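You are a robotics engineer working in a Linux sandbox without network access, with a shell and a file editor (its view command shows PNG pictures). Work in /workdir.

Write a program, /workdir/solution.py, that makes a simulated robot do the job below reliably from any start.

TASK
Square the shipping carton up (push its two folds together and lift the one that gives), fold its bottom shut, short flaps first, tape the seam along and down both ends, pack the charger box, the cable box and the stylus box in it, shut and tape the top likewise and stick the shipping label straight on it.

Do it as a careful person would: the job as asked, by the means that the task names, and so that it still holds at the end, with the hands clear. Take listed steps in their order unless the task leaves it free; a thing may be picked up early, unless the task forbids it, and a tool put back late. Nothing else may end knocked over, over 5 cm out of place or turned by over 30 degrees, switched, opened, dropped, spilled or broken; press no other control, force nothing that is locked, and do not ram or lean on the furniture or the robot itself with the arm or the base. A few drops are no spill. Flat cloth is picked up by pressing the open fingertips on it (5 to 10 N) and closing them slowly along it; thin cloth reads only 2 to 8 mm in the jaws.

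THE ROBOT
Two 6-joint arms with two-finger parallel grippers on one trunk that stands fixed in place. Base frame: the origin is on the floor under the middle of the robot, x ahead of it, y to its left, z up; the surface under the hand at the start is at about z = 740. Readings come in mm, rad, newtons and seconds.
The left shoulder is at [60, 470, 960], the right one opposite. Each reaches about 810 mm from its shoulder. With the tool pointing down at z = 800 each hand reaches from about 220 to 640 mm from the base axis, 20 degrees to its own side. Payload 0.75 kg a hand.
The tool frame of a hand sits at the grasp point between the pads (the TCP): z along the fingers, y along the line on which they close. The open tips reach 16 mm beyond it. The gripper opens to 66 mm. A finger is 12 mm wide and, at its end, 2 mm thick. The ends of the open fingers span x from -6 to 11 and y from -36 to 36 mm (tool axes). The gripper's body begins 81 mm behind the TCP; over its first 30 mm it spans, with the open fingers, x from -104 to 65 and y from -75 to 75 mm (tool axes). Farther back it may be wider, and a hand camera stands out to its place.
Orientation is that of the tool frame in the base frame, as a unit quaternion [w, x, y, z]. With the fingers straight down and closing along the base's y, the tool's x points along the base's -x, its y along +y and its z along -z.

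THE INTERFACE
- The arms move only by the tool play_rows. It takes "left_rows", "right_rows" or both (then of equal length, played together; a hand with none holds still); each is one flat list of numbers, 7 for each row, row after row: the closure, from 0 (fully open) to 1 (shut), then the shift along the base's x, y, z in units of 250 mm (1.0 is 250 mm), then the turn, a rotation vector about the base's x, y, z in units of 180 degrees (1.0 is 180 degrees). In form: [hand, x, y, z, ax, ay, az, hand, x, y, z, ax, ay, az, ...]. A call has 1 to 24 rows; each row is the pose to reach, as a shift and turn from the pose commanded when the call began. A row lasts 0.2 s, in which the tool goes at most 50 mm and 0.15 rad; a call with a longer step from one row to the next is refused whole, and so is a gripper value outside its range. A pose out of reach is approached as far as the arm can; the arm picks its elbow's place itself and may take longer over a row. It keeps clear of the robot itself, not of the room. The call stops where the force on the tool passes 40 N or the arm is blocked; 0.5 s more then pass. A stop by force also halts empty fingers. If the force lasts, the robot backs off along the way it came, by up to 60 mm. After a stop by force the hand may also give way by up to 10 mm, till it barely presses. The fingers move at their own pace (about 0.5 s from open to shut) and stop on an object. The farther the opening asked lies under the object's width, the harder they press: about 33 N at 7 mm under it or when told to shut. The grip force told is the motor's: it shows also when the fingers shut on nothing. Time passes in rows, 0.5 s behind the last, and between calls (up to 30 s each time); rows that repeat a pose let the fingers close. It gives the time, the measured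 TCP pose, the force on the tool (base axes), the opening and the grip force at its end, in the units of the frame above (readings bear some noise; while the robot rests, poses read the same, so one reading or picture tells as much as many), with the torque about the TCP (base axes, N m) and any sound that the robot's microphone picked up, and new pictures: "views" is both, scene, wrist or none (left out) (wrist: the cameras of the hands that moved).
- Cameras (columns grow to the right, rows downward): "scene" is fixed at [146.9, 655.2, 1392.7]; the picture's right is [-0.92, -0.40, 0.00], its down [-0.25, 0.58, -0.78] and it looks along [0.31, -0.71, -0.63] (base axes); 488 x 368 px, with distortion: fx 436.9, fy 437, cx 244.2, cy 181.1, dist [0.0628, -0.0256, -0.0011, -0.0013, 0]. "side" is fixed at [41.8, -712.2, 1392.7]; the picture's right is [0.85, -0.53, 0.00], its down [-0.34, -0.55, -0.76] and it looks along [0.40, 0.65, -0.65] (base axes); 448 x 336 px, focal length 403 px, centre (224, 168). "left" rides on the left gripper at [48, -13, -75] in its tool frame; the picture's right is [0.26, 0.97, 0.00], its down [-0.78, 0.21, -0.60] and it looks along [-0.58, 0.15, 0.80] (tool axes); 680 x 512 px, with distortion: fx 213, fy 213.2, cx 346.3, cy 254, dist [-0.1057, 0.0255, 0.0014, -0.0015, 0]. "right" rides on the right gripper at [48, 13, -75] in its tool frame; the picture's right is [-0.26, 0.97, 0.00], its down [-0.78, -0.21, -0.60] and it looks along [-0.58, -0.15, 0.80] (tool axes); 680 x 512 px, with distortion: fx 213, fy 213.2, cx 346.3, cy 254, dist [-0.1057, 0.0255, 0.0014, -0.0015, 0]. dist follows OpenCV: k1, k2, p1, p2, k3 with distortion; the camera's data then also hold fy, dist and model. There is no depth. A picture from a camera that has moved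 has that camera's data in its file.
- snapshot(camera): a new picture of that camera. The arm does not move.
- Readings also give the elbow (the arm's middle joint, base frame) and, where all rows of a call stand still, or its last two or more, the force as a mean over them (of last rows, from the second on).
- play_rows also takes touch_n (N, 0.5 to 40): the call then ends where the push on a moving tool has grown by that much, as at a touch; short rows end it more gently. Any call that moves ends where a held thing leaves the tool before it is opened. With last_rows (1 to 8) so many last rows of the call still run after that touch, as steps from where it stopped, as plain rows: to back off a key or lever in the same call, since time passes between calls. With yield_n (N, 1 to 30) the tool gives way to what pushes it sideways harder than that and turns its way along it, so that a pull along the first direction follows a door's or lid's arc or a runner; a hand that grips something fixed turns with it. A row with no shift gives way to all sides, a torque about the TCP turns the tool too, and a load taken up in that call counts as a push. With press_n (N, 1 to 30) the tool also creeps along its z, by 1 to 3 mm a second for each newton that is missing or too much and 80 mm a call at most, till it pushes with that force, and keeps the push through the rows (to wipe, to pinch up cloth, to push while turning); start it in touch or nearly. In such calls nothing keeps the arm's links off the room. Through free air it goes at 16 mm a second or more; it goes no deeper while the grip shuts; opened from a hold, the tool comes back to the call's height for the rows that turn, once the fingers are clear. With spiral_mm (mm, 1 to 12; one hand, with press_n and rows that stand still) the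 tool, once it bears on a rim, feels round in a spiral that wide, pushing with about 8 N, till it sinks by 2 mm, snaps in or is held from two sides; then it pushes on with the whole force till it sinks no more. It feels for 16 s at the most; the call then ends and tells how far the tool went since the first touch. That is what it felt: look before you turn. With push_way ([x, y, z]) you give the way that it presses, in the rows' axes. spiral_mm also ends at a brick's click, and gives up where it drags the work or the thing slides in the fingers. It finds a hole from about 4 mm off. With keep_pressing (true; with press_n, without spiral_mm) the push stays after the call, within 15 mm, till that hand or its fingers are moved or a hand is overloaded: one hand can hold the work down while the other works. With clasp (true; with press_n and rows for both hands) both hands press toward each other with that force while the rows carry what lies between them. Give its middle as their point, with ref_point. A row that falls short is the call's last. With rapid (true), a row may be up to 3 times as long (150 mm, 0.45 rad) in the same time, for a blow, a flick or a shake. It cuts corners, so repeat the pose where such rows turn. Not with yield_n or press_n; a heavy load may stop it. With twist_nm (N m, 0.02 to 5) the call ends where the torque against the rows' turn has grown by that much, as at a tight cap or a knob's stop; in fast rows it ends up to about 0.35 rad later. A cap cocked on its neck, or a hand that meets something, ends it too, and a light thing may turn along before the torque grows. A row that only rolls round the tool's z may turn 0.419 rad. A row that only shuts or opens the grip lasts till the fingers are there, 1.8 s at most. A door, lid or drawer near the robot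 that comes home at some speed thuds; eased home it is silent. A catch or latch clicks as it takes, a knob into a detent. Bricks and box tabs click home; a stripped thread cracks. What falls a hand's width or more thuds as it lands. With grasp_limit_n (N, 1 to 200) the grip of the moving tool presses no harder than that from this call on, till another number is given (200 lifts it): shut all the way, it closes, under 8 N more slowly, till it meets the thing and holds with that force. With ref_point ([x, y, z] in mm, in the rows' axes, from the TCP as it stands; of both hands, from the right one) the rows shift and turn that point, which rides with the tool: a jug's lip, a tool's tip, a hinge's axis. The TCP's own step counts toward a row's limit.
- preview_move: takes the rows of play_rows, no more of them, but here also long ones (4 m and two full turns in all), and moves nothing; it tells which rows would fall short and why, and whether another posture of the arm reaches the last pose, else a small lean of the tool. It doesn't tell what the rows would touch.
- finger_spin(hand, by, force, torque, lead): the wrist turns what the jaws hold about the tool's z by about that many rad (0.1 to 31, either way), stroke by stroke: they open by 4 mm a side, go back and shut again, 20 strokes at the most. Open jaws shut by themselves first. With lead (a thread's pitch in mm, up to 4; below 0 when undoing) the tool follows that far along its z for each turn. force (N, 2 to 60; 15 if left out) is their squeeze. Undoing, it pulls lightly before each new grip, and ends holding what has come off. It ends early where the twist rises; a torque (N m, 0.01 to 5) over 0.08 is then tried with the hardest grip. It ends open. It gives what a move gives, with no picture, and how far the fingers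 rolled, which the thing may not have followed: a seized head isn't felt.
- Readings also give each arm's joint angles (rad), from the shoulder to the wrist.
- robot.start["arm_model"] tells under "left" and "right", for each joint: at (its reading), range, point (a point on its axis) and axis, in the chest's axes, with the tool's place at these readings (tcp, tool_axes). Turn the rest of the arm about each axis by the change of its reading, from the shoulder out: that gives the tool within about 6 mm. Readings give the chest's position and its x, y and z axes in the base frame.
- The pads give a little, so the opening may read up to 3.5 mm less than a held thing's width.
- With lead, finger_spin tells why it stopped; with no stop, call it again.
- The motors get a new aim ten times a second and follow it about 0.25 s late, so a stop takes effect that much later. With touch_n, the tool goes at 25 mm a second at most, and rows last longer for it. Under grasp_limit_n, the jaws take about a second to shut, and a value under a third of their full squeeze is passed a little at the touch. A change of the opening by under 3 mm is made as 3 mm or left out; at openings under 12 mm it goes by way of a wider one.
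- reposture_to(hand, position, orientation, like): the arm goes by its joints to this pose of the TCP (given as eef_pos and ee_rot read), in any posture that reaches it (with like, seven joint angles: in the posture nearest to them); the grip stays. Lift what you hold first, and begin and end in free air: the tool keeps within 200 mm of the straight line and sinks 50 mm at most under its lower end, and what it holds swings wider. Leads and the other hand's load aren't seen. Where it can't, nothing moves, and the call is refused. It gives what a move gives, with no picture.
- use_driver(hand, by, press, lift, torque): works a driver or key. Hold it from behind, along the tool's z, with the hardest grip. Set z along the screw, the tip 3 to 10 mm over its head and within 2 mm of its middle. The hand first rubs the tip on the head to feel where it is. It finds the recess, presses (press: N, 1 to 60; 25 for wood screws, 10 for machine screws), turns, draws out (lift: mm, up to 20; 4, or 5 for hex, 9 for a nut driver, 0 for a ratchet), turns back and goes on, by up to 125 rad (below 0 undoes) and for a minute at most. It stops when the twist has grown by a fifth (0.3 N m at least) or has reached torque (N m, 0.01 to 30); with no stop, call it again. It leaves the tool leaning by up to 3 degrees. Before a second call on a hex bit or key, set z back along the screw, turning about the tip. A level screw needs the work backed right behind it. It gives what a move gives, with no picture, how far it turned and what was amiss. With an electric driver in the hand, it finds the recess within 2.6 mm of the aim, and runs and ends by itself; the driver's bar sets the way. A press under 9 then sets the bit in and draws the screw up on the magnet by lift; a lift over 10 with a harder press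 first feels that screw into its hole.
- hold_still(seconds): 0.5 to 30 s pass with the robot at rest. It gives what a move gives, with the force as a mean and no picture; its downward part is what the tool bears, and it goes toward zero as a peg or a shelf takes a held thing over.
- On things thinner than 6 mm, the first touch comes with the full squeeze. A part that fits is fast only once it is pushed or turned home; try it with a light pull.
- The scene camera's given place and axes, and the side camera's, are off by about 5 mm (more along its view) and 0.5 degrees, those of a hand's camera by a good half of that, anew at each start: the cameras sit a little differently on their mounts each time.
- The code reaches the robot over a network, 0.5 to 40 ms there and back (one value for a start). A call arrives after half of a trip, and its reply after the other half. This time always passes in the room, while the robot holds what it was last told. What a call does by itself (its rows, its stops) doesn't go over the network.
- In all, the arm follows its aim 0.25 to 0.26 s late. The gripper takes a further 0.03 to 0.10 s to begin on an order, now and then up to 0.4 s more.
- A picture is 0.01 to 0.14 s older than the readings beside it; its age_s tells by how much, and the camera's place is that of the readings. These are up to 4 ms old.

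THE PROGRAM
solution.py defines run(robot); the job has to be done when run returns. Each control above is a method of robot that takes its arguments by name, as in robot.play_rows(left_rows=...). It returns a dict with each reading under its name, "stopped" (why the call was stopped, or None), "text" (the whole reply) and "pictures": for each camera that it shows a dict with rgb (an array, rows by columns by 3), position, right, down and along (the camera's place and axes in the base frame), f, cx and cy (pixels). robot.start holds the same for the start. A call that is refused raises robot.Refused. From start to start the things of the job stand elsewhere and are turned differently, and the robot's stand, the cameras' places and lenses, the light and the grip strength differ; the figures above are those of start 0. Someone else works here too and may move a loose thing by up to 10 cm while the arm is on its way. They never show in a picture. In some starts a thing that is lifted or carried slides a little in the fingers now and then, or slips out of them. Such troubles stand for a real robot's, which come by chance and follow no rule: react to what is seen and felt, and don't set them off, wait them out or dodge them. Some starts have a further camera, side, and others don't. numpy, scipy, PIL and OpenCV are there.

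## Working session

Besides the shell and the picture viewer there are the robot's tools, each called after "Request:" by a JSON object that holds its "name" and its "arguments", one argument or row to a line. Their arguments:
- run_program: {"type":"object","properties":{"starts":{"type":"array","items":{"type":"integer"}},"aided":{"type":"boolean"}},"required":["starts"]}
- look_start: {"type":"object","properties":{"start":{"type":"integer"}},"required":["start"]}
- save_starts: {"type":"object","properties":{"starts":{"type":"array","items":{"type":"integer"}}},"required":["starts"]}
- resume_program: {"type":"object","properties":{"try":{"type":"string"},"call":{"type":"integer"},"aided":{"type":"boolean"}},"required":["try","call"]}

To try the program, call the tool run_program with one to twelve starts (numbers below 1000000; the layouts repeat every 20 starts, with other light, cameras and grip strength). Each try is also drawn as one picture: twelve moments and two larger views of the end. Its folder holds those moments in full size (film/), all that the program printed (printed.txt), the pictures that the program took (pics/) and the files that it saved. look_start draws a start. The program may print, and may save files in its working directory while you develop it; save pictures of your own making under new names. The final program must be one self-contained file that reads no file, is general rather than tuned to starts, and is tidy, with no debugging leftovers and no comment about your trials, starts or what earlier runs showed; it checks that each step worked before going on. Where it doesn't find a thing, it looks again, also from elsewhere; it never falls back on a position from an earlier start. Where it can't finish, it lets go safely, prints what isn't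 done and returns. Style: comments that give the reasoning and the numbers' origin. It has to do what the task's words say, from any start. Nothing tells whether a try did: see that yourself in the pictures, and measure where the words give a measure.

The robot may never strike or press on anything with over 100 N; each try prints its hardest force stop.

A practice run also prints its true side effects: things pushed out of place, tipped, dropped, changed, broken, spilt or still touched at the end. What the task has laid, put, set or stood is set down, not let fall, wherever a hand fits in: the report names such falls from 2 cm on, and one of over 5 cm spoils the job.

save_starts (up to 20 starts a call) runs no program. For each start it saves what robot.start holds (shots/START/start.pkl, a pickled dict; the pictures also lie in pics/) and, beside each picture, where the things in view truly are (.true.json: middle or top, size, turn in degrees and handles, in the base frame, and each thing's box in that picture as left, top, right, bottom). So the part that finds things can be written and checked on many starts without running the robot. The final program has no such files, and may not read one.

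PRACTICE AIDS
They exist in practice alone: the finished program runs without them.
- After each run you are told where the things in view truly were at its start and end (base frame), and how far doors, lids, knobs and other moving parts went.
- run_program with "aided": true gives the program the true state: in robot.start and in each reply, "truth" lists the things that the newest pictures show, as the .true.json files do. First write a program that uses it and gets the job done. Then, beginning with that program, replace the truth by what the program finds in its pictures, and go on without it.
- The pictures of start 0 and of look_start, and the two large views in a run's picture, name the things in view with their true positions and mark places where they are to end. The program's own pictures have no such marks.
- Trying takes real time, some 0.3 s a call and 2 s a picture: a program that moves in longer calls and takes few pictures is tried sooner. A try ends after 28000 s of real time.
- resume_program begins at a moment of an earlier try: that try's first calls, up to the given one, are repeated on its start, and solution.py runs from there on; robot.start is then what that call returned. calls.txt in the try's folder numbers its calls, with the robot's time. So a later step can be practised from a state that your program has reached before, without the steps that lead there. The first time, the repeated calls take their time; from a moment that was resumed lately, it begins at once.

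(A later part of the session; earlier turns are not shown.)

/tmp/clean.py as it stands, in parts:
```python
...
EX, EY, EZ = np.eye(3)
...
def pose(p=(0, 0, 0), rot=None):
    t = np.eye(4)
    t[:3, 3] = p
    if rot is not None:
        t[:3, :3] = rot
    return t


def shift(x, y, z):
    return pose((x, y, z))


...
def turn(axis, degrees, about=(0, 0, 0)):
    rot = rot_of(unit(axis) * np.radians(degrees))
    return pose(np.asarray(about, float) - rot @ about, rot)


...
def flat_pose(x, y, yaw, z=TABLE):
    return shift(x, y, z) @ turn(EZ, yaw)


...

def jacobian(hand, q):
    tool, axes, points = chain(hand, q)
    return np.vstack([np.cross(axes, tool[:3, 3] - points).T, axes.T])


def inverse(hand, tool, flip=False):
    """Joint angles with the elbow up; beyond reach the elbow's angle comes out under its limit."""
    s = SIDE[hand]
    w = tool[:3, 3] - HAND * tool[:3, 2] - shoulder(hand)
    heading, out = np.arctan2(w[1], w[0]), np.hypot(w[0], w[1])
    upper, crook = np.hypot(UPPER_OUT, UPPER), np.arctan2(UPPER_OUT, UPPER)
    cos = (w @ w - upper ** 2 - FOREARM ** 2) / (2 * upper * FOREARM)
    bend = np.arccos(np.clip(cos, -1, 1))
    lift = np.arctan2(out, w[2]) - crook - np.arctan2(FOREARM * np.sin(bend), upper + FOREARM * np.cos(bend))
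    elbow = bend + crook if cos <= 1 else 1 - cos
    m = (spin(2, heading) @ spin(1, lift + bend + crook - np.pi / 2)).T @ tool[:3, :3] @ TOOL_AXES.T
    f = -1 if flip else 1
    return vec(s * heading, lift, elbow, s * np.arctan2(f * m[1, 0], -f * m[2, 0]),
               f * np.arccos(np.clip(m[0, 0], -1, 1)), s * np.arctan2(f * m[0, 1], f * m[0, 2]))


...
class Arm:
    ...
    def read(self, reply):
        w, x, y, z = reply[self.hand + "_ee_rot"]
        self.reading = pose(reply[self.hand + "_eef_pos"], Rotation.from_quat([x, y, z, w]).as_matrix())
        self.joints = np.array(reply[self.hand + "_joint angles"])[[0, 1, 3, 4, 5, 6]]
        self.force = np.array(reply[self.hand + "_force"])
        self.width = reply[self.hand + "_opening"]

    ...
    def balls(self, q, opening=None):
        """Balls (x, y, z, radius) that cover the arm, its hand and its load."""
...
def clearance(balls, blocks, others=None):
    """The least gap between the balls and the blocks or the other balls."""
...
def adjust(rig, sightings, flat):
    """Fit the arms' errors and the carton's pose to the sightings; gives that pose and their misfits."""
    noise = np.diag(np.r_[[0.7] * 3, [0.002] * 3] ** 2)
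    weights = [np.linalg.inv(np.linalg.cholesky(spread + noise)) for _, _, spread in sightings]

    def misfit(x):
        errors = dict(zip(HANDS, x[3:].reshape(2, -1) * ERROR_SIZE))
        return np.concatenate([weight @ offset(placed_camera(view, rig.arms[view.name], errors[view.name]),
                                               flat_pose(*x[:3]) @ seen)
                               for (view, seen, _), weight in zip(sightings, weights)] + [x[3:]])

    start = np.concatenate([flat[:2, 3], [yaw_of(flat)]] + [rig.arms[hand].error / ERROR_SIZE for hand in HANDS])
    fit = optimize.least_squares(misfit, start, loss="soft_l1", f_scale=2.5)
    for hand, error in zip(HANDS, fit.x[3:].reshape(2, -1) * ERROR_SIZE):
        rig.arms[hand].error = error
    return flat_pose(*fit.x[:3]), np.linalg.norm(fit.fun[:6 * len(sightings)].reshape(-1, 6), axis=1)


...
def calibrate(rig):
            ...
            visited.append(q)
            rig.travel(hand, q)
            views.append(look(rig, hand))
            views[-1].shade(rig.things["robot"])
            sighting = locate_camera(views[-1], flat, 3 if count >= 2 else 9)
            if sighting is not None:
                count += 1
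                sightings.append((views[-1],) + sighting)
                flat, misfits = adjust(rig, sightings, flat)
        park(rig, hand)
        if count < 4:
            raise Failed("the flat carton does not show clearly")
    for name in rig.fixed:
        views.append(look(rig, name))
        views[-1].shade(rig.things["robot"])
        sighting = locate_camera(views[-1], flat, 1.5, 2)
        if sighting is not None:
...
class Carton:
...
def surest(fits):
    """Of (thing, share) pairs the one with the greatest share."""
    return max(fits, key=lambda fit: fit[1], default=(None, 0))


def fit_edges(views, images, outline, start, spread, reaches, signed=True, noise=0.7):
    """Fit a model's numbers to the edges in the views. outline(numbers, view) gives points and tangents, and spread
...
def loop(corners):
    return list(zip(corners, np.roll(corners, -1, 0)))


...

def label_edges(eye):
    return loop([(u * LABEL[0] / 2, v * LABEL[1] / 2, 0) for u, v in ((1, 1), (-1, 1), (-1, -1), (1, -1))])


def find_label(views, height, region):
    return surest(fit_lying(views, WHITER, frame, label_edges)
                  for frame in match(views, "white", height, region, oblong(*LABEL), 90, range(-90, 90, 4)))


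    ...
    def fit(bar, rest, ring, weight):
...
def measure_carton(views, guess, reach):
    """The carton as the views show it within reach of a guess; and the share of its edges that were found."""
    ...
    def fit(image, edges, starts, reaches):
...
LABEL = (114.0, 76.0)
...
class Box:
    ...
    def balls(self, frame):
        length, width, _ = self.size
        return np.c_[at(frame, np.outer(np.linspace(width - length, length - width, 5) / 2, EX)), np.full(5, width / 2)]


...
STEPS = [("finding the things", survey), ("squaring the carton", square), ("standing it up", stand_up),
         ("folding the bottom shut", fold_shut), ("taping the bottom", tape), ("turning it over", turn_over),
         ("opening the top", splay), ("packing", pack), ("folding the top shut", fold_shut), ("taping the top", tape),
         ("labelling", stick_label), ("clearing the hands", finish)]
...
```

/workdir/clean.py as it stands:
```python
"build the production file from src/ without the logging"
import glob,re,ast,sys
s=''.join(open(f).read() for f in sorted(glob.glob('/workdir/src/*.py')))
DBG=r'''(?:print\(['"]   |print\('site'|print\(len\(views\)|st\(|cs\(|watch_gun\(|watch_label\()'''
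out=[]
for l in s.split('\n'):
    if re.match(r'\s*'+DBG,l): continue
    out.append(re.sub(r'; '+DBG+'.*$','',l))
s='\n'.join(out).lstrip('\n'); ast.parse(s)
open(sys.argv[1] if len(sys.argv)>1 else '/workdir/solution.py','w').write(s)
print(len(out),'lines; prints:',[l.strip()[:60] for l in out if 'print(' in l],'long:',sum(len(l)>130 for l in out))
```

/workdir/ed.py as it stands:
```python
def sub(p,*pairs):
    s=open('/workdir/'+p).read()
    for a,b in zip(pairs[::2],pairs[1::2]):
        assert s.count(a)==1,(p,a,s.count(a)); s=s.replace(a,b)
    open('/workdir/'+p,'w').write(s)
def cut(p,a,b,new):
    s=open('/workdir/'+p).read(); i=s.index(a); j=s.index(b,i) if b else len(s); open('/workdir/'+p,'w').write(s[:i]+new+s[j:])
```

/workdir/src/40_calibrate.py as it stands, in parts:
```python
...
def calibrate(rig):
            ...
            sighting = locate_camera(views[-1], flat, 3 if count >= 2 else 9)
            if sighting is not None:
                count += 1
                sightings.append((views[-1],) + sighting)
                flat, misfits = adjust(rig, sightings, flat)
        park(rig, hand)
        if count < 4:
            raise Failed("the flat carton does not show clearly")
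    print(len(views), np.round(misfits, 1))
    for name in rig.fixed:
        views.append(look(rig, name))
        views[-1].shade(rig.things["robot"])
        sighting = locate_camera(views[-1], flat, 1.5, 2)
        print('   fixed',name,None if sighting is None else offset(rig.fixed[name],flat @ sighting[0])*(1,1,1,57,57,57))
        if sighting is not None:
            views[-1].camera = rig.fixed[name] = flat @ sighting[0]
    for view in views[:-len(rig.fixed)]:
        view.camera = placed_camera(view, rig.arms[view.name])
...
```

```bash
cd /workdir && cat src/56_see_held.py src/85_label.py; python3 clean.py /tmp/clean.py; awk 'length>130{print FILENAME":"FNR": "length}' /tmp/clean.py; python3 -m pyflakes /tmp/clean.py 2>&1 | head
```

```text
# ------------------------------------------------- seeing what a hand holds
# What the right hand's camera shows of the gun: the handle, and the end and sides of the plate under the roll.

GRIP = [(-48, -28, -12), (-100, -28, -12), (-152, -28, -12), (-152, -7, -12), (-100, -7, -12), (-48, -7, -12)]
PLATE = [(-9, -34, -29), (-39, -31, -29), (-39, 23, -29), (-9, 23.4, -29)]


def swung(gun, d):
    """The gun shifted in its own axes and turned by degrees about the grip."""
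    return gun @ pose(HANDLE + d[:3], rot_of(np.radians(d[3:]))) @ pose(-HANDLE)


def fit_hold(view, gun):
    """The held gun's pose: it can swing about the fingertips, slide between them, and has some play.
    Its red handle gives that roughly, the sharp edges of its plate exactly."""
    def fit(image, edges, starts, reaches):
        points, tangents = edge_points(edges, 10)

        def outline(d, _):
            return at(swung(gun, d), points), tangents @ swung(gun, d)[:3, :3].T, np.ones(len(points), bool)

        return surest(fit_edges([view], [image], outline, d, (12, 3, 8, 3, 20, 8), reaches, image.ndim == 2, 0.5 * (image.ndim == 2))
                      for d in starts)

    handle, plate = list(zip(GRIP, GRIP[1:])), [((-39, -29, -25), (-39, 21, -25)), *zip(PLATE, PLATE[1:])]
    d, _ = fit(view.tones @ np.float32(REDDER), handle + [((-39, -9, -25), (-39, -26, -25))],
               [vec(0, 0, 0, 0, lean, 0) for lean in (0, -20, 20)], (15, 12, 8, 5, 3))
    d, share = fit(view.rgb / np.float32(100), handle + 2 * plate, [d + vec(x, 0, 0, 0, 0, 0) for x in (0, -3, 3)], (6, 6, 4, 3, 2, 1, 0.7, 0.7))
    return swung(gun, d), share


def fit_held_label(view, pinch):
    """How the label has slid and turned about the level frame at its pinch; it slopes down from there by some 30 degrees."""
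    points, tangents = edge_points(label_edges(None), 10)

    def outline(d, _):
        label = pinch @ flat_pose(*d[:3], 0) @ turn(EY, d[3]) @ turn(EX, d[4]) @ shift(-PINCH, 0, 0)
        return at(label, points), tangents @ label[:3, :3].T, np.ones(len(points), bool)

    d, share = surest(fit_edges([view], [view.tones @ np.float32(WHITER)], outline, (0, 0, yaw, 30, 0), (5, 8, 12, 15, 6),
                                (16, 12, 8, 5, 3), noise=1.5) for yaw in (0, -12, 12))
    print('   held label', d, 'share %.2f' % share)
    return flat_pose(*d[:3], 0), share


# ------------------------------------------------------------------ the label
# Its frame: origin in its middle, x along its length from the end that overhangs the feeder.

LABEL = (114.0, 76.0)
PINCH = 15 - LABEL[0] / 2
LABEL_PLACE = -34           # on the near flap, as the leaflet shows it, and 5 mm inside the carton's edge
# The pinch's way down: mm along the seam and over the top, and degrees steeper. Hanging, the label's far end
# is 75 mm ahead of the fingers and 60 mm below; lying, it is 99 mm ahead.
LAYING = ((20, 100, 0), (20, 75, 0), (22, 55, 0), (30, 40, 0), (38, 25, 2), (42, 14, 6))


def over_carton(job, y, z):
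    return job.carton.frame @ shift(LABEL_PLACE, y, TOP + z) @ turn(EZ, -90)


def label_runs(job, heading, dip, roll_, slide=np.eye(4)):
    """The left hand's ways: in at the overhanging end and off the feeder; and down on the near flap and out."""
    hand = tipped((0, 0, 0), heading, dip, roll_, (2, 0, 14))
    back = unit(hand[:3, 2] * (1, 1, 0))
    taking = [job.label @ pose(p) @ hand for p in (PINCH * EX - 35 * back, PINCH * EX, (PINCH - 25, 0, 35), (PINCH - 25, 0, 130))]
    laying = [over_carton(job, y, z) @ inv(slide) @ turn(EY, steeper + 20 - dip) @ hand for y, z, steeper in LAYING]
    return taking, laying + [moved(laying[-1], job.carton.frame[:3, :3] @ d) for d in ((0, 58, 0), (0, 78, 56))]


def label_way(job):
    """The pinch (heading, dip, roll) that suits both ends, and the joint angles at which each of them begins.
    The flatter the fingers, the less they bend the label; near the robot's platform they have to be steep."""
    best = (-np.inf, None)
    for way in itertools.product((0, -15, 15, -30), (20, 30, 42, 54), (90, -90)):
        rated = [job.rig.rate("left", run, ("label", "carton", "flaps"), enough=6) for run in label_runs(job, *way)]
        if min(room for _, _, room in rated) > -3:
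            (merit, take, _), (merit_, lay, _) = rated
            best = max(best, (merit + merit_ - 0.5 * way[1] - 0.1 * abs(way[0]) - np.abs(take - lay).sum(), (way, take, lay)),
                       key=lambda b: b[0])
    if best[1] is None:
        raise Failed("the left hand does not get at the label")
    return best[1]


def fetch_label(job):
    """Pinch the overhanging end, draw the label off and bring it over the carton; gives the pinch."""
    rig, left = job.rig, job.rig.arms["left"]
    park(rig, "right")
    rig.grip({"left": 20}, grasp_limit_n=FIRM)
    for least in (0.7, 0.6, 0.45, 0.3):
        sight_label(job)
        way, take, lay = label_way(job); print('   label way', way)
        rig.travel("left", take)
        rig.settle("left")
        if sight_label_end(job, least):
            break
    else:
        raise Failed("the label does not lie still")
    taking, _ = label_runs(job, *way)
    for step in taking[:2]:
        rig.move({"left": step}, 40)
        rig.settle("left")
    rig.grip({"left": 0})
    rig.move({"left": taking[2:]}, 60)
    del rig.things["label"]
    left.load = np.c_[at(inv(taking[1]) @ job.label, [(PINCH + 45, 0, -30)]), 55]
    rig.travel("left", lay)
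    rig.settle("left")
    left.load = NO_LOAD
    return way


def press_on(job, points):
    """The right hand's open fingertips press on these points of the carton's top, and stay on the last one.
    An overlap of 5 mm makes about 15 N."""
    rig = job.rig
    runs = [[job.carton.frame @ tipped((x, y, TOP + z), 90, dip, roll_) for x, y in points for z in (30, -5, 30)][:-1]
            for dip in (60, 70) for roll_ in (0, 180)]
    rig.grip({"right": 44})
    rig.move({"right": runs[rig.approach("right", runs, ("carton", "flaps"))][1:]}, 60)


def lay_label(job):
    """Lay it along the near flap, the drooping end first. Its glue holds on to the lower finger,
    so the right hand pins it while that is drawn out."""
    rig, way = job.rig, fetch_label(job)
    _, laying = label_runs(job, *way, sight_held_label(job))
    rig.move({"left": laying[1]}, 40)
    rig.settle("left")
    rig.move({"left": laying[2:6]}, 40); watch_label(job, 'laid')
    press_on(job, [(LABEL_PLACE, -35)]); watch_label(job, 'pinned')
    rig.grip({"left": 8})
    rig.move({"left": laying[6:]}, 30); watch_label(job, 'off')
    park(rig, "left")
    lift_off(job, "right")


def stick_label(job):
    if (label := sight_stuck_label(job)) is None:
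        lay_label(job)
        if (label := sight_stuck_label(job)) is None:
            raise Failed("the label is not on the carton")
    press_on(job, sorted(at(label, [(x, 0, 0) for x in (-45, -15, 15, 45)])[:, :2].tolist(), key=lambda p: p[1])); watch_label(job, 'pressed')
    lift_off(job, "right")
    label = sight_stuck_label(job)
    print('   label', None if label is None else (label[:2, 3], wrap(yaw_of(label), 90)))
    if label is None or abs(wrap(yaw_of(label), 90)) > 6:
        raise Failed("the label is not straight")
2690 lines; prints: ['print("Trouble with %s: %s." % (name, trouble))', 'print("Not done: " + ", ".join(name for name, _ in STEPS[k:-', 'print("The carton is packed, taped and labelled.")'] long: 11
/tmp/clean.py:1266: 133
/tmp/clean.py:1272: 145
/tmp/clean.py:1378: 132
/tmp/clean.py:1603: 134
/tmp/clean.py:1610: 134
/tmp/clean.py:1675: 132
/tmp/clean.py:1726: 134
/tmp/clean.py:1799: 136
/tmp/clean.py:1898: 134
/tmp/clean.py:1927: 131
/tmp/clean.py:2221: 132
python3.13: No module named pyflakes
```

```bash
cd /workdir && cat > lint.py <<'EOF'
import ast,re,sys
s=open(sys.argv[1]).read(); t=ast.parse(s)
words=re.findall(r'\w+',s)
for n in ast.walk(t):
    if isinstance(n,(ast.FunctionDef,ast.ClassDef)) and words.count(n.name)<2: print('unused def',n.name)
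    if isinstance(n,ast.FunctionDef):
        st={x.id for x in ast.walk(n) if isinstance(x,ast.Name) and isinstance(x.ctx,ast.Store)}|{a.arg for a in n.args.args}
        ld={x.id for x in ast.walk(n) if isinstance(x,ast.Name) and isinstance(x.ctx,ast.Load)}
        if st-ld-{'_','self'}: print('unused in',n.name,st-ld-{'_','self'})
for n in t.body:
    if isinstance(n,ast.Assign):
        for x in ast.walk(n):
            if isinstance(x,ast.Name) and isinstance(x.ctx,ast.Store) and words.count(x.id)<2: print('unused',x.id)
import builtins
defined={x.id for x in ast.walk(t) if isinstance(x,ast.Name) and isinstance(x.ctx,ast.Store)}|{x.name for x in ast.walk(t) if isinstance(x,(ast.FunctionDef,ast.ClassDef,ast.ExceptHandler))}|{a.arg for a in ast.walk(t) if isinstance(a,ast.arg)}|set(dir(builtins))|{(a.asname or a.name) for x in ast.walk(t) if isinstance(x,(ast.Import,ast.ImportFrom)) for a in x.names}
print('undefined',{x.id for x in ast.walk(t) if isinstance(x,ast.Name)}-defined)
for i,l in enumerate(s.split('\n')):
    if len(l)>130: print(i+1,l)
EOF
python3 lint.py /tmp/clean.py
```

```text
unused def jacobian
unused in densify {'rows'}
unused in calibrate {'misfits'}
unused in label_edges {'eye'}
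undefined set()
1266         return surest(fit_edges([view], [image], outline, d, (12, 3, 8, 3, 20, 8), reaches, image.ndim == 2, 0.5 * (image.ndim == 2))
1272     d, share = fit(view.rgb / np.float32(100), handle + 2 * plate, [d + vec(x, 0, 0, 0, 0, 0) for x in (0, -3, 3)], (6, 6, 4, 3, 2, 1, 0.7, 0.7))
1378             carton, share = surest([(carton, share)] + [measure_carton(views, guess, reach) for guess in [job.carton] + job.doubts])
1603     return any(carry(job, hand, box, starts, holds_at(job, hand, box, [spot, spot @ turn(EZ, 180)])) for spot in spots if suits(spot))
1610         in_way = [box for box in job.boxes.values() if clearance(box.balls(box.frame), keep_out) < 0 or not pickups(job, "left", box)]
1675     """The right fold's hinge, the right wall raised by this angle. From the upright on it is taken 4 mm low, to bear down on it."""
1726     holds = [flat @ aim((0, -10, 12.5), turn(EX, lean)[:3, :3] @ -EZ, s * EX) @ shift(0, 0, -16) for lean in (0, 20) for s in (1, -1)]
1799             rig.move({"right": [scoop(flat, side, angle, inward - less, 2) for angle, less in ((5, 0), (10, 1), (16, 4), (23, 7))]}, 40)
1898         options = [[tipped(tip, yaw_of(carton.wall(side)) + 180, dip, 90 * s, (2, -16 * s, 16)) for tip in [tips[0] + 45 * EZ] + tips]
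1927              for tip in [clear + 45 * EZ, clear, brace] + tips] for heading, dip, roll in itertools.product(headings, dips, rolls)]
2221     run = [raised(job.gun_place, *step, 0, grip) for step in ((66, lean), (54, lean), (42, 48), (28, 28), (15, 12), (5, 3), (0, 0))]
```

```bash
cd /workdir && grep -ln "jacobian" exp/*.py *.py | head; cat > /tmp/e4.py <<'EOF'
import sys; sys.path.insert(0,'/workdir')
from ed import *
s=open('/workdir/src/10_geom.py').read()
open('/workdir/src/10_geom.py','w').write('''"""Square up, tape, pack, seal and label a shipping carton.

The flat carton first serves as a pattern to calibrate the arms and cameras. All things are then found by fitting their
known shapes to the pictures. Each step looks at what it has achieved and goes on from there, so it can be begun again
after a mishap. Lengths are in mm; STEPS, near the end, lists the job.
"""
'''+s)
cut('src/10_geom.py','def jacobian(','def inverse(','')
sub('src/56_see_held.py','''        return surest(fit_edges([view], [image], outline, d, (12, 3, 8, 3, 20, 8), reaches, image.ndim == 2, 0.5 * (image.ndim == 2))
                      for d in starts)
''','''        signed = image.ndim == 2
        return surest(fit_edges([view], [image], outline, d, (12, 3, 8, 3, 20, 8), reaches, signed, 0.5 * signed) for d in starts)
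''','''for x in (0, -3, 3)], (6, 6, 4''','''for x in (0, -3, 3)],
                   (6, 6, 4''')
sub('src/58_sight.py','''            carton, share = surest([(carton, share)] + [measure_carton(views, guess, reach) for guess in [job.carton] + job.doubts])
''','''            wider = [measure_carton(views, guess, reach) for guess in [job.carton] + job.doubts]
            carton, share = surest([(carton, share)] + wider)
''')
sub('src/60_boxes.py','''[spot, spot @ turn(EZ, 180)])) for spot in spots if suits(spot))''','''[spot, spot @ turn(EZ, 180)]))
               for spot in spots if suits(spot))''','''in job.boxes.values() if clearance(box.balls(box.frame)''','''in job.boxes.values()
                  if clearance(box.balls(box.frame)''')
sub('src/70_form.py','''by this angle. From the upright on it is taken 4 mm low, to bear down on it."""''','''by this angle.
    From the upright on it is taken 4 mm low, to bear down on it."""''',
'''@ shift(0, 0, -16) for lean in (0, 20)''','''@ shift(0, 0, -16)
             for lean in (0, 20)''',
'''inward - less, 2) for angle, less in''','''inward - less, 2)
                                for angle, less in''',
'''(2, -16 * s, 16)) for tip in [tips[0] + 45 * EZ] + tips]
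                   for dip in dips for s in (1, -1)]''','''(2, -16 * s, 16))
                    for tip in [tips[0] + 45 * EZ] + tips] for dip in dips for s in (1, -1)]''',
'''brace] + tips] for heading, dip, roll in''','''brace] + tips]
            for heading, dip, roll in''')
sub('src/80_tape.py','''*step, 0, grip) for step in''','''*step, 0, grip)
           for step in''')
sub('src/40_calibrate.py','''    """Fit the arms' errors and the carton's pose to the sightings; gives that pose and their misfits."""''','''    """Fit the arms' errors and the carton's pose to the sightings; gives that pose."""''',
'''    return flat_pose(*fit.x[:3]), np.linalg.norm(fit.fun[:6 * len(sightings)].reshape(-1, 6), axis=1)
''','''    return flat_pose(*fit.x[:3])
''','flat, misfits = adjust','flat = adjust','''    print(len(views), np.round(misfits, 1))
''','')
sub('src/50_see.py','''def label_edges(eye):
    return loop([(u * LABEL[0] / 2, v * LABEL[1] / 2, 0) for u, v in ((1, 1), (-1, 1), (-1, -1), (1, -1))])
''','''def label_edges():
    return loop([(u * LABEL[0] / 2, v * LABEL[1] / 2, 0) for u, v in ((1, 1), (-1, 1), (-1, -1), (1, -1))])
''','frame, label_edges)','frame, lambda eye: label_edges())','label_edges(None)','label_edges()')
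sub('src/56_see_held.py','label_edges(None)','label_edges()')
EOF
python3 /tmp/e4.py; grep -n "label_edges\|jacobian\|adjust(" exp/h.py exp/go.py exp/chk.py ld.py mock.py; python3 clean.py; python3 lint.py solution.py; python3 mock.py 17 6 | cut -c1-200; grep -n "truth\|st(\|cs(\|snap(" solution.py | grep -v "list(\|best(\|surest(\|fest(\|ist(" | head
```

```text
solution.py
2700 lines; prints: ['print("Trouble with %s: %s." % (name, trouble))', 'print("Not done: " + ", ".join(name for name, _ in STEPS[k:-', 'print("The carton is packed, taped and labelled.")'] long: 0
unused in densify {'rows'}
undefined set()
17 24s ok ["standing it up 5 right ['stand_up:1864', 'robot']"]
6 14s ok []
804:def adjust(rig, sightings, flat):
850:                flat = adjust(rig, sightings, flat)
1560:            return lost(job, hand, box)
1582:        return lost(job, hand, box)
1593:def lost(job, hand, box):
```

Request:
{"name": "run_program", "arguments": {
  "starts": [107,118,100,101,102,103,105],
  "aided": false
}}

```text
start 107: the program ran to its end; ended at 1770 s after 1042 calls; force stops 0; side effects: none; picture: runs/105_start107/film.png
truly, at the start (base frame, mm): shipping carton middle [408.0, -272.0, 742.0], turned -75.0 degrees; charger box middle [394.0, -89.0, 758.0], turned -90.0 degrees; shipping carton inside top [364.0, -283.0, 818.0], turned -75.0 degrees; cable box middle [328.0, 116.0, 752.0], turned 4.0 degrees; stylus box middle [291.0, 17.0, 751.0], turned -175.0 degrees; shipping label middle [488.0, -12.0, 815.0], turned -98.0 degrees; shipping carton back bottom flap middle [360.0, -439.0, 751.0], turned to 0.0 degrees (shut 90.0, open 0.0); shipping carton back wall middle [446.0, -416.0, 751.0], turned to 178.0 degrees (shut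 90.0, open 0.0); shipping carton front bottom flap middle [322.0, -295.0, 742.0], turned to 0.0 degrees (shut 90.0, open 0.0); shipping carton left bottom flap middle [316.0, -260.0, 748.0], turned to 0.0 degrees (shut 90.0, open 0.0); shipping carton left wall middle [398.0, -238.0, 748.0], turned to 2.0 degrees (shut 90.0, open 0.0); shipping carton back top flap middle [532.0, -394.0, 751.0], turned to 0.0 degrees (shut 90.0, open 0.0); shipping carton front top flap middle [493.0, -249.0, 742.0], turned to 0.0 degrees (shut 90.0, open 0.0); shipping carton left top flap middle [481.0, -216.0, 748.0], turned to 0.0 degrees (shut 90.0, open 0.0); label feeder middle [514.0, -15.0, 777.0], turned -98.0 degrees; red tape gun middle [422.0, -658.0, 769.0], turned -8.0 degrees
truly, at the end (base frame, mm): shipping carton middle [453.0, -198.0, 792.0], turned -81.0 degrees; shipping label middle [346.0, -217.0, 845.0], turned -172.0 degrees; shipping carton right top flap middle [388.0, -285.0, 839.0], turned to 90.7 degrees (shut 90.0, open 0.0); shipping carton back top flap middle [340.0, -219.0, 843.0], turned to 90.4 degrees (shut 90.0, open 0.0); shipping carton right wall middle [395.0, -322.0, 792.0], turned to 88.7 degrees (shut 90.0, open 0.0); shipping carton front top flap middle [416.0, -204.0, 843.0], turned to 90.3 degrees (shut 90.0, open 0.0); shipping carton back wall middle [302.0, -225.0, 792.0], turned to 91.3 degrees (shut 90.0, open 0.0); shipping carton left top flap middle [367.0, -139.0, 839.0], turned to 90.9 degrees (shut 90.0, open 0.0); shipping carton left wall middle [360.0, -101.0, 792.0], turned to 88.7 degrees (shut 90.0, open 0.0)
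truly, parts that move: shipping carton back bottom flap turns from 90 (shut) to 0 (open) degrees: 0 at the start, -1.9 to 90.5 on the way, 90.1 at the end; shipping carton back wall turns from 90 (shut) to 0 (open) degrees: 178 at the start, 45 to 178 on the way, 91.3 at the end; shipping carton front bottom flap turns from 90 (shut) to 0 (open) degrees: 0 at the start, 0 to 90.5 on the way, 90.1 at the end; shipping carton left bottom flap turns from 90 (shut) to 0 (open) degrees: 0 at the start, 0 to 154.8 on the way, 89.7 at the end; shipping carton left wall turns from 90 (shut) to 0 (open) degrees: 2 at the start, 2 to 135 on the way, 88.7 at the end; shipping carton back top flap turns from 90 (shut) to 0 (open) degrees: 0 at the start, -47 to 90.4 on the way, 90.4 at the end; shipping carton front top flap turns from 90 (shut) to 0 (open) degrees: 0 at the start, -44.3 to 90.4 on the way, 90.3 at the end; shipping carton left top flap turns from 90 (shut) to 0 (open) degrees: 0 at the start, 0 to 155.2 on the way, 90.9 at the end
The carton is packed, taped and labelled.

start 118: the program ran to its end; ended at 1761 s after 1028 calls; force stops 0; side effects: none; picture: runs/105_start118/film.png
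truly, at the start (base frame, mm): shipping carton middle [475.0, -175.0, 742.0], turned -90.0 degrees; charger box middle [477.0, -3.0, 758.0], turned -59.0 degrees; shipping carton inside top [430.0, -175.0, 818.0], turned -90.0 degrees; cable box middle [455.0, 112.0, 752.0], turned 122.0 degrees; stylus box middle [370.0, 75.0, 751.0], turned -88.0 degrees; shipping label middle [585.0, 95.0, 815.0], turned -90.0 degrees; shipping carton front bottom flap middle [386.0, -175.0, 742.0], turned to 0.0 degrees (shut 90.0, open 0.0); shipping carton back bottom flap middle [386.0, -325.0, 751.0], turned to 0.0 degrees (shut 90.0, open 0.0); shipping carton left bottom flap middle [390.0, -140.0, 748.0], turned to 0.0 degrees (shut 90.0, open 0.0); shipping carton back wall middle [475.0, -325.0, 751.0], turned to 178.0 degrees (shut 90.0, open 0.0); shipping carton left wall middle [475.0, -140.0, 748.0], turned to 2.0 degrees (shut 90.0, open 0.0); shipping carton right bottom flap middle [390.0, -360.0, 744.0], turned to -0.0 degrees (shut 90.0, open 0.0); shipping carton right wall middle [475.0, -360.0, 744.0], turned to 2.0 degrees (shut 90.0, open 0.0); shipping carton left top flap middle [560.0, -140.0, 748.0], turned to 0.0 degrees (shut 90.0, open 0.0); shipping carton front top flap middle [564.0, -175.0, 742.0], turned to 0.0 degrees (shut 90.0, open 0.0); shipping carton back top flap middle [564.0, -325.0, 751.0], turned to 0.0 degrees (shut 90.0, open 0.0)
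truly, at the end (base frame, mm): shipping carton middle [463.0, -197.0, 792.0], turned -83.0 degrees; shipping label middle [356.0, -212.0, 845.0], turned -173.0 degrees; shipping carton right top flap middle [396.0, -282.0, 838.0], turned to 91.2 degrees (shut 90.0, open 0.0); shipping carton back top flap middle [349.0, -216.0, 843.0], turned to 90.4 degrees (shut 90.0, open 0.0); shipping carton right wall middle [402.0, -320.0, 792.0], turned to 88.4 degrees (shut 90.0, open 0.0); shipping carton front top flap middle [425.0, -202.0, 843.0], turned to 90.3 degrees (shut 90.0, open 0.0); shipping carton back wall middle [312.0, -221.0, 792.0], turned to 91.6 degrees (shut 90.0, open 0.0); shipping carton left top flap middle [379.0, -136.0, 838.0], turned to 91.0 degrees (shut 90.0, open 0.0); shipping carton left wall middle [373.0, -98.0, 792.0], turned to 88.4 degrees (shut 90.0, open 0.0)
truly, parts that move: shipping carton front bottom flap turns from 90 (shut) to 0 (open) degrees: 0 at the start, 0 to 90.6 on the way, 90.1 at the end; shipping carton back bottom flap turns from 90 (shut) to 0 (open) degrees: 0 at the start, -1.8 to 90.5 on the way, 90.1 at the end; shipping carton left bottom flap turns from 90 (shut) to 0 (open) degrees: 0 at the start, 0 to 157.4 on the way, 89.8 at the end; shipping carton back wall turns from 90 (shut) to 0 (open) degrees: 178 at the start, 46 to 178 on the way, 91.6 at the end; shipping carton left wall turns from 90 (shut) to 0 (open) degrees: 2 at the start, 2 to 134 on the way, 88.4 at the end; shipping carton right bottom flap turns from 90 (shut) to 0 (open) degrees: -0 at the start, -0 to 154.2 on the way, 89.8 at the end; shipping carton right wall turns from 90 (shut) to 0 (open) degrees: 2 at the start, 2 to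 134 on the way, 88.4 at the end; shipping carton left top flap turns from 90 (shut) to 0 (open) degrees: 0 at the start, -0.9 to 150.4 on the way, 91 at the end
The carton is packed, taped and labelled.

start 100: the program ran to its end; ended at 1746 s after 1031 calls; force stops 0; side effects: none; picture: runs/105_start100/film.png
truly, at the start (base frame, mm): shipping carton middle [375.0, -110.0, 742.0], turned -92.0 degrees; charger box middle [419.0, 226.0, 758.0], turned 76.0 degrees; shipping carton inside top [331.0, -108.0, 818.0], turned -92.0 degrees; cable box middle [403.0, 78.0, 752.0], turned -49.0 degrees; stylus box middle [281.0, 178.0, 751.0], turned -80.0 degrees; shipping label middle [585.0, 111.0, 815.0], turned -67.0 degrees; shipping carton front bottom flap middle [287.0, -107.0, 742.0], turned to 0.0 degrees (shut 90.0, open 0.0); shipping carton left bottom flap middle [292.0, -72.0, 748.0], turned to 0.0 degrees (shut 90.0, open 0.0); shipping carton back bottom flap middle [281.0, -256.0, 751.0], turned to 0.0 degrees (shut 90.0, open 0.0); shipping carton left wall middle [377.0, -75.0, 748.0], turned to 2.0 degrees (shut 90.0, open 0.0); shipping carton back wall middle [370.0, -260.0, 751.0], turned to 178.0 degrees (shut 90.0, open 0.0); shipping carton right bottom flap middle [283.0, -292.0, 744.0], turned to -0.0 degrees (shut 90.0, open 0.0); shipping carton right wall middle [368.0, -295.0, 744.0], turned to 2.0 degrees (shut 90.0, open 0.0); shipping carton left top flap middle [462.0, -78.0, 748.0], turned to 0.0 degrees (shut 90.0, open 0.0); shipping carton front top flap middle [464.0, -113.0, 742.0], turned to 0.0 degrees (shut 90.0, open 0.0); shipping carton back top flap middle [458.0, -263.0, 751.0],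 turned to 0.0 degrees (shut 90.0, open 0.0)
truly, at the end (base frame, mm): shipping carton middle [446.0, -196.0, 792.0], turned -81.0 degrees; shipping label middle [338.0, -217.0, 845.0], turned -174.0 degrees; shipping carton right top flap middle [381.0, -285.0, 838.0], turned to 91.4 degrees (shut 90.0, open 0.0); shipping carton back top flap middle [333.0, -221.0, 843.0], turned to 90.3 degrees (shut 90.0, open 0.0); shipping carton right wall middle [388.0, -322.0, 792.0], turned to 87.4 degrees (shut 90.0, open 0.0); shipping carton front top flap middle [408.0, -202.0, 843.0], turned to 90.3 degrees (shut 90.0, open 0.0); shipping carton back wall middle [295.0, -227.0, 792.0], turned to 92.6 degrees (shut 90.0, open 0.0); shipping carton left top flap middle [361.0, -139.0, 838.0], turned to 91.4 degrees (shut 90.0, open 0.0); shipping carton left wall middle [353.0, -101.0, 792.0], turned to 87.4 degrees (shut 90.0, open 0.0)
truly, parts that move: shipping carton front bottom flap turns from 90 (shut) to 0 (open) degrees: 0 at the start, 0 to 90.5 on the way, 90.2 at the end; shipping carton left bottom flap turns from 90 (shut) to 0 (open) degrees: 0 at the start, 0 to 157.6 on the way, 89.7 at the end; shipping carton back bottom flap turns from 90 (shut) to 0 (open) degrees: 0 at the start, -2 to 90.4 on the way, 90.1 at the end; shipping carton left wall turns from 90 (shut) to 0 (open) degrees: 2 at the start, 2 to 135 on the way, 87.4 at the end; shipping carton back wall turns from 90 (shut) to 0 (open) degrees: 178 at the start, 45 to 178 on the way, 92.6 at the end; shipping carton right bottom flap turns from 90 (shut) to 0 (open) degrees: -0 at the start, -0 to 156.1 on the way, 89.8 at the end; shipping carton right wall turns from 90 (shut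) to 0 (open) degrees: 2 at the start, 2 to 135 on the way, 87.4 at the end; shipping carton left top flap turns from 90 (shut) to 0 (open) degrees: 0 at the start, 0 to 150.8 on the way, 91.4 at the end
The carton is packed, taped and labelled.

start 101: the program ran to its end; ended at 1884 s after 1082 calls; force stops 0; side effects: none; picture: runs/105_start101/film.png
truly, at the start (base frame, mm): shipping carton middle [321.0, -224.0, 742.0], turned -91.0 degrees; charger box middle [348.0, -23.0, 758.0], turned -114.0 degrees; shipping carton inside top [276.0, -223.0, 818.0], turned -91.0 degrees; cable box middle [455.0, 173.0, 752.0], turned 0.0 degrees; stylus box middle [251.0, 68.0, 751.0], turned -93.0 degrees; shipping label middle [526.0, 45.0, 815.0], turned -124.0 degrees; shipping carton back top flap middle [406.0, -376.0, 751.0], turned to 0.0 degrees (shut 90.0, open 0.0); shipping carton back wall middle [318.0, -374.0, 751.0], turned to 178.0 degrees (shut 90.0, open 0.0); shipping carton right top flap middle [402.0, -411.0, 744.0], turned to -0.0 degrees (shut 90.0, open 0.0); shipping carton right wall middle [317.0, -410.0, 744.0], turned to 2.0 degrees (shut 90.0, open 0.0); shipping carton front top flap middle [410.0, -226.0, 742.0], turned to 0.0 degrees (shut 90.0, open 0.0); shipping carton left top flap middle [407.0, -191.0, 748.0], turned to 0.0 degrees (shut 90.0, open 0.0); shipping carton back bottom flap middle [229.0, -372.0, 751.0], turned to 0.0 degrees (shut 90.0, open 0.0); shipping carton left wall middle [322.0, -189.0, 748.0], turned to 2.0 degrees (shut 90.0, open 0.0); leaflet middle [649.0, -342.0, 873.0], turned -86.0 degrees; shipping carton right bottom flap middle [232.0, -407.0, 744.0], turned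 to -0.0 degrees (shut 90.0, open 0.0)
truly, at the end (base frame, mm): shipping carton middle [497.0, -199.0, 792.0], turned -84.0 degrees; shipping label middle [388.0, -213.0, 845.0], turned -173.0 degrees; shipping carton right top flap middle [428.0, -284.0, 839.0], turned to 90.0 degrees (shut 90.0, open 0.0); shipping carton back top flap middle [384.0, -218.0, 843.0], turned to 90.3 degrees (shut 90.0, open 0.0); shipping carton right wall middle [434.0, -322.0, 792.0], turned to 87.4 degrees (shut 90.0, open 0.0); shipping carton front top flap middle [459.0, -203.0, 843.0], turned to 90.2 degrees (shut 90.0, open 0.0); shipping carton back wall middle [346.0, -222.0, 792.0], turned to 92.6 degrees (shut 90.0, open 0.0); shipping carton left top flap middle [415.0, -137.0, 839.0], turned to 90.0 degrees (shut 90.0, open 0.0); shipping carton left wall middle [409.0, -99.0, 792.0], turned to 87.4 degrees (shut 90.0, open 0.0); leaflet middle [649.0, -342.0, 873.0], turned -86.0 degrees
truly, parts that move: shipping carton back top flap turns from 90 (shut) to 0 (open) degrees: 0 at the start, -49.8 to 90.3 on the way, 90.3 at the end; shipping carton back wall turns from 90 (shut) to 0 (open) degrees: 178 at the start, 45 to 178 on the way, 92.6 at the end; shipping carton right top flap turns from 90 (shut) to 0 (open) degrees: -0 at the start, -0.9 to 151.2 on the way, 90 at the end; shipping carton right wall turns from 90 (shut) to 0 (open) degrees: 2 at the start, 2 to 135 on the way, 87.4 at the end; shipping carton front top flap turns from 90 (shut) to 0 (open) degrees: 0 at the start, -48.9 to 90.3 on the way, 90.2 at the end; shipping carton left top flap turns from 90 (shut) to 0 (open) degrees: 0 at the start, 0 to 149.5 on the way, 90 at the end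; shipping carton back bottom flap turns from 90 (shut) to 0 (open) degrees: 0 at the start, -1.9 to 90.4 on the way, 90 at the end; shipping carton left wall turns from 90 (shut) to 0 (open) degrees: 2 at the start, 2 to 135 on the way, 87.4 at the end
The carton is packed, taped and labelled.

start 102: the program ran to its end; ended at 2297 s after 1481 calls; force stops 0; side effects: none; picture: runs/105_start102/film.png
truly, at the start (base frame, mm): shipping carton middle [378.0, -210.0, 742.0], turned -86.0 degrees; charger box middle [513.0, -29.0, 758.0], turned -168.0 degrees; shipping carton inside top [333.0, -214.0, 818.0], turned -86.0 degrees; cable box middle [337.0, 87.0, 752.0], turned 107.0 degrees; stylus box middle [270.0, 75.0, 751.0], turned -88.0 degrees; shipping label middle [485.0, 95.0, 815.0], turned -90.0 degrees; shipping carton back top flap middle [478.0, -353.0, 751.0], turned to 0.0 degrees (shut 90.0, open 0.0); shipping carton right top flap middle [476.0, -389.0, 744.0], turned to -0.0 degrees (shut 90.0, open 0.0); shipping carton back wall middle [389.0, -360.0, 751.0], turned to 178.0 degrees (shut 90.0, open 0.0); shipping carton right wall middle [392.0, -395.0, 744.0], turned to 2.0 degrees (shut 90.0, open 0.0); shipping carton front top flap middle [467.0, -204.0, 742.0], turned to 0.0 degrees (shut 90.0, open 0.0); label feeder middle [511.0, 95.0, 777.0], turned -90.0 degrees; shipping carton back bottom flap middle [300.0, -366.0, 751.0], turned to 0.0 degrees (shut 90.0, open 0.0); shipping carton left top flap middle [460.0, -169.0, 748.0], turned to 0.0 degrees (shut 90.0, open 0.0); shipping carton right bottom flap middle [307.0, -401.0, 744.0], turned to -0.0 degrees (shut 90.0, open 0.0); shipping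 carton left wall middle [375.0, -175.0, 748.0], turned to 2.0 degrees (shut 90.0, open 0.0)
truly, at the end (base frame, mm): shipping carton middle [448.0, -190.0, 792.0], turned -79.0 degrees; shipping label middle [341.0, -212.0, 845.0], turned -170.0 degrees; shipping carton right top flap middle [386.0, -279.0, 838.0], turned to 92.4 degrees (shut 90.0, open 0.0); shipping carton back top flap middle [336.0, -216.0, 843.0], turned to 90.4 degrees (shut 90.0, open 0.0); shipping carton right wall middle [394.0, -316.0, 792.0], turned to 87.9 degrees (shut 90.0, open 0.0); shipping carton front top flap middle [411.0, -197.0, 843.0], turned to 90.3 degrees (shut 90.0, open 0.0); shipping carton back wall middle [298.0, -223.0, 792.0], turned to 92.1 degrees (shut 90.0, open 0.0); shipping carton left top flap middle [361.0, -134.0, 839.0], turned to 90.5 degrees (shut 90.0, open 0.0); red tape gun middle [396.0, -588.0, 769.0], turned 10.0 degrees; shipping carton left wall middle [352.0, -97.0, 792.0], turned to 87.9 degrees (shut 90.0, open 0.0)
truly, parts that move: shipping carton back top flap turns from 90 (shut) to 0 (open) degrees: 0 at the start, -47.7 to 90.4 on the way, 90.4 at the end; shipping carton right top flap turns from 90 (shut) to 0 (open) degrees: -0 at the start, -0.1 to 153.6 on the way, 92.4 at the end; shipping carton back wall turns from 90 (shut) to 0 (open) degrees: 178 at the start, 45 to 178 on the way, 92.1 at the end; shipping carton right wall turns from 90 (shut) to 0 (open) degrees: 2 at the start, 2 to 135 on the way, 87.9 at the end; shipping carton front top flap turns from 90 (shut) to 0 (open) degrees: 0 at the start, -42.4 to 90.4 on the way, 90.3 at the end; shipping carton back bottom flap turns from 90 (shut) to 0 (open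) degrees: 0 at the start, -1.8 to 90.5 on the way, 90 at the end; shipping carton left top flap turns from 90 (shut) to 0 (open) degrees: 0 at the start, 0 to 151.8 on the way, 90.5 at the end; shipping carton right bottom flap turns from 90 (shut) to 0 (open) degrees: -0 at the start, -0.1 to 156.7 on the way, 89.8 at the end
Trouble with squaring the carton: the fold does not give.
Trouble with squaring the carton: the fold does not give.
Trouble with squaring the carton: the fold does not give.
The carton is packed, taped and labelled.

start 103: the program ran to its end; ended at 1718 s after 988 calls; force stops 0; side effects: none; picture: runs/105_start103/film.png
truly, at the start (base frame, mm): shipping carton middle [452.0, -180.0, 742.0], turned -109.0 degrees; charger box middle [494.0, -3.0, 758.0], turned -95.0 degrees; shipping carton inside top [410.0, -166.0, 818.0], turned -109.0 degrees; cable box middle [555.0, 233.0, 752.0], turned 54.0 degrees; stylus box middle [392.0, 131.0, 751.0], turned -102.0 degrees; shipping label middle [624.0, 64.0, 815.0], turned -88.0 degrees; shipping carton back bottom flap middle [320.0, -294.0, 751.0], turned to 0.0 degrees (shut 90.0, open 0.0); shipping carton front bottom flap middle [368.0, -152.0, 742.0], turned to 0.0 degrees (shut 90.0, open 0.0); shipping carton left bottom flap middle [383.0, -120.0, 748.0], turned to 0.0 degrees (shut 90.0, open 0.0); shipping carton back wall middle [404.0, -323.0, 751.0], turned to 178.0 degrees (shut 90.0, open 0.0); shipping carton right bottom flap middle [313.0, -329.0, 744.0], turned to -0.0 degrees (shut 90.0, open 0.0); shipping carton left wall middle [463.0, -147.0, 748.0], turned to 2.0 degrees (shut 90.0, open 0.0); shipping carton right wall middle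 [393.0, -356.0, 744.0], turned to 2.0 degrees (shut 90.0, open 0.0); shipping carton back top flap middle [489.0, -351.0, 751.0], turned to 0.0 degrees (shut 90.0, open 0.0); shipping carton front top flap middle [536.0, -209.0, 742.0], turned to 0.0 degrees (shut 90.0, open 0.0); shipping carton left top flap middle [544.0, -174.0, 748.0], turned to 0.0 degrees (shut 90.0, open 0.0)
truly, at the end (base frame, mm): shipping carton middle [469.0, -201.0, 792.0], turned -84.0 degrees; shipping label middle [359.0, -211.0, 845.0], turned -173.0 degrees; shipping carton right top flap middle [400.0, -285.0, 839.0], turned to 90.6 degrees (shut 90.0, open 0.0); shipping carton back top flap middle [354.0, -218.0, 843.0], turned to 90.3 degrees (shut 90.0, open 0.0); shipping carton right wall middle [405.0, -323.0, 792.0], turned to 88.4 degrees (shut 90.0, open 0.0); shipping carton front top flap middle [431.0, -206.0, 843.0], turned to 90.3 degrees (shut 90.0, open 0.0); shipping carton back wall middle [316.0, -223.0, 792.0], turned to 91.6 degrees (shut 90.0, open 0.0); shipping carton left top flap middle [385.0, -139.0, 839.0], turned to 90.4 degrees (shut 90.0, open 0.0); shipping carton left wall middle [380.0, -101.0, 792.0], turned to 88.4 degrees (shut 90.0, open 0.0)
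truly, parts that move: shipping carton back bottom flap turns from 90 (shut) to 0 (open) degrees: 0 at the start, -1.8 to 90.5 on the way, 90.1 at the end; shipping carton front bottom flap turns from 90 (shut) to 0 (open) degrees: 0 at the start, 0 to 90.5 on the way, 90.1 at the end; shipping carton left bottom flap turns from 90 (shut) to 0 (open) degrees: 0 at the start, 0 to 155.7 on the way, 89.8 at the end; shipping carton back wall turns from 90 (shut) to 0 (open) degrees: 178 at the start, 45.2 to 178 on the way, 91.6 at the end; shipping carton right bottom flap turns from 90 (shut) to 0 (open) degrees: -0 at the start, -0 to 154.8 on the way, 89.8 at the end; shipping carton left wall turns from 90 (shut) to 0 (open) degrees: 2 at the start, 2 to 134.8 on the way, 88.4 at the end; shipping carton right wall turns from 90 (shut) to 0 (open) degrees: 2 at the start, 2 to 134.8 on the way, 88.4 at the end; shipping carton back top flap turns from 90 (shut) to 0 (open) degrees: 0 at the start, -47 to 90.4 on the way, 90.3 at the end
The carton is packed, taped and labelled.

start 105: the program ran to its end; ended at 1647 s after 965 calls; force stops 0; side effects: none; picture: runs/105_start105/film.png
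truly, at the start (base frame, mm): shipping carton middle [434.0, -181.0, 742.0], turned -67.0 degrees; charger box middle [431.0, 33.0, 758.0], turned 176.0 degrees; shipping carton inside top [393.0, -198.0, 818.0], turned -67.0 degrees; cable box middle [444.0, 169.0, 752.0], turned 11.0 degrees; stylus box middle [314.0, 58.0, 751.0], turned -107.0 degrees; shipping label middle [597.0, 64.0, 815.0], turned -62.0 degrees; shipping carton back bottom flap middle [410.0, -353.0, 751.0], turned to 0.0 degrees (shut 90.0, open 0.0); shipping carton back wall middle [492.0, -319.0, 751.0], turned to 178.0 degrees (shut 90.0, open 0.0); shipping carton front bottom flap middle [352.0, -215.0, 742.0], turned to 0.0 degrees (shut 90.0, open 0.0); shipping carton left bottom flap middle [342.0, -181.0, 748.0], turned to 0.0 degrees (shut 90.0, open 0.0); shipping carton left wall middle [420.0, -148.0, 748.0], turned to 2.0 degrees (shut 90.0, open 0.0); shipping carton right bottom flap middle [427.0, -384.0, 744.0], turned to -0.0 degrees (shut 90.0, open 0.0); shipping carton right wall middle [506.0, -351.0, 744.0], turned to 2.0 degrees (shut 90.0, open 0.0); shipping carton back top flap middle [574.0, -284.0, 751.0], turned to 0.0 degrees (shut 90.0, open 0.0); shipping carton front top flap middle [516.0, -146.0, 742.0], turned to 0.0 degrees (shut 90.0, open 0.0); shipping carton left top flap middle [499.0, -115.0, 748.0], turned to 0.0 degrees (shut 90.0, open 0.0)
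truly, at the end (base frame, mm): shipping carton middle [467.0, -212.0, 792.0], turned -88.0 degrees; shipping label middle [354.0, -213.0, 845.0], turned -175.0 degrees; shipping carton right top flap middle [392.0, -290.0, 838.0], turned to 91.5 degrees (shut 90.0, open 0.0); shipping carton back top flap middle [352.0, -220.0, 843.0], turned to 90.4 degrees (shut 90.0, open 0.0); shipping carton right wall middle [395.0, -328.0, 792.0], turned to 88.4 degrees (shut 90.0, open 0.0); shipping carton front top flap middle [429.0, -213.0, 843.0], turned to 90.3 degrees (shut 90.0, open 0.0); shipping carton back wall middle [314.0, -221.0, 792.0], turned to 91.6 degrees (shut 90.0, open 0.0); shipping carton left top flap middle [389.0, -143.0, 839.0], turned to 90.8 degrees (shut 90.0, open 0.0); red tape gun middle [422.0, -561.0, 769.0], turned 9.0 degrees; shipping carton left wall middle [386.0, -105.0, 792.0], turned to 88.4 degrees (shut 90.0, open 0.0)
truly, parts that move: shipping carton back bottom flap turns from 90 (shut) to 0 (open) degrees: 0 at the start, -1.8 to 90.6 on the way, 90 at the end; shipping carton back wall turns from 90 (shut) to 0 (open) degrees: 178 at the start, 45 to 178 on the way, 91.6 at the end; shipping carton front bottom flap turns from 90 (shut) to 0 (open) degrees: 0 at the start, 0 to 90.6 on the way, 90.1 at the end; shipping carton left bottom flap turns from 90 (shut) to 0 (open) degrees: 0 at the start, 0 to 156.5 on the way, 89.8 at the end; shipping carton left wall turns from 90 (shut) to 0 (open) degrees: 2 at the start, 2 to 135 on the way, 88.4 at the end; shipping carton right bottom flap turns from 90 (shut) to 0 (open) degrees: -0 at the start, -0 to 157.9 on the way, 89.8 at the end; shipping carton right wall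 turns from 90 (shut) to 0 (open) degrees: 2 at the start, 2 to 135 on the way, 88.4 at the end; shipping carton back top flap turns from 90 (shut) to 0 (open) degrees: 0 at the start, -51 to 90.4 on the way, 90.4 at the end
The carton is packed, taped and labelled.
```

```bash
cd /workdir && cp solution.py /tmp/solution_105.py && cp -r src /tmp/src_105; D=runs/105_start100; ls $D $D/film; ls $D/pics | wc -l; ls $D/pics | tail -12; cat $D/pics/$(ls $D/pics | grep json | tail -1) | head -30; tail -5 $D/calls.txt; ls $D/pics | grep png | tr '\n' ' ' | cut -c1-1500
```

```text
runs/105_start100:
calls.txt
film
film.png
pics
printed.txt
solution.py

runs/105_start100/film:
00_0s.png
01_105s.png
02_202s.png
03_426s.png
04_605s.png
05_779s.png
06_984s.png
07_1195s.png
08_1358s.png
09_1498s.png
10_1643s.png
11_1746s.png
518
969_side.json
969_side.png
977_right.json
977_right.png
979_right.json
979_right.png
982_right.json
982_right.png
987_right.json
987_right.png
989_right.json
989_right.png
{"position": [346.6, -610.1, 938.5], "right": [0.144, 0.047, 0.9885], "down": [0.4299, -0.9027, -0.0197], "along": [0.8913, 0.4277, -0.1502], "f": 213.0, "cx": 346.3, "cy": 254.0, "fy": 213.2, "dist": [-0.1057, 0.0255, 0.0014, -0.0015, 0], "model": "radial", "age_s": 0.022}1027 1735.4 s snapshot
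1028 1735.4 s snapshot
1029 1738.4 s play_rows
1030 1743.8 s play_rows
1031 1745.9 s play_rows
000_left.png 000_right.png 000_scene.png 000_side.png 003_right.png 006_right.png 010_right.png 016_right.png 019_right.png 023_right.png 029_right.png 033_right.png 037_left.png 041_left.png 046_left.png 052_left.png 057_left.png 061_left.png 064_left.png 068_scene.png 069_side.png 071_right.png 073_right.png 076_right.png 081_left.png 083_left.png 085_left.png 089_scene.png 090_side.png 094_left.png 097_left.png 1005_right.png 1008_left.png 1009_right.png 1010_scene.png 1011_side.png 1014_left.png 1015_right.png 1016_scene.png 1017_side.png 1021_left.png 1028_left.png 1041_right.png 1057_left.png 1058_right.png 1059_scene.png 1060_side.png 1069_left.png 1070_right.png 1071_scene.png 1072_side.png 113_left.png 117_left.png 131_left.png 132_right.png 133_scene.png 134_side.png 164_left.png 165_right.png 166_scene.png 167_side.png 185_left.png 186_right.png 187_scene.png 188_side.png 208_left.png 209_right.png 210_scene.png 211_side.png 225_left.png 226_right.png 227_scene.png 228_side.png 242_left.png 243_right.png 244_scene.png 245_side.png 260_left.png 261_right.png 262_scene.png 263_side.png 289_left.png 290_right.png 291_scene.png 292_side.png 295_left.png 296_right.png 297_scene.png 298_side.png 305_right.png 310_right.png 323_right.png 325_left.png 326_right.png 327_scene.png 328_side.png 335_right.png 337_right.png 339_right.png 341_right.png 344_right.png 350_right.png 352_right.png 354_right.png 373_right.png 376_left.png 377_right.png 378_scene.png 379_side.png 395_
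```

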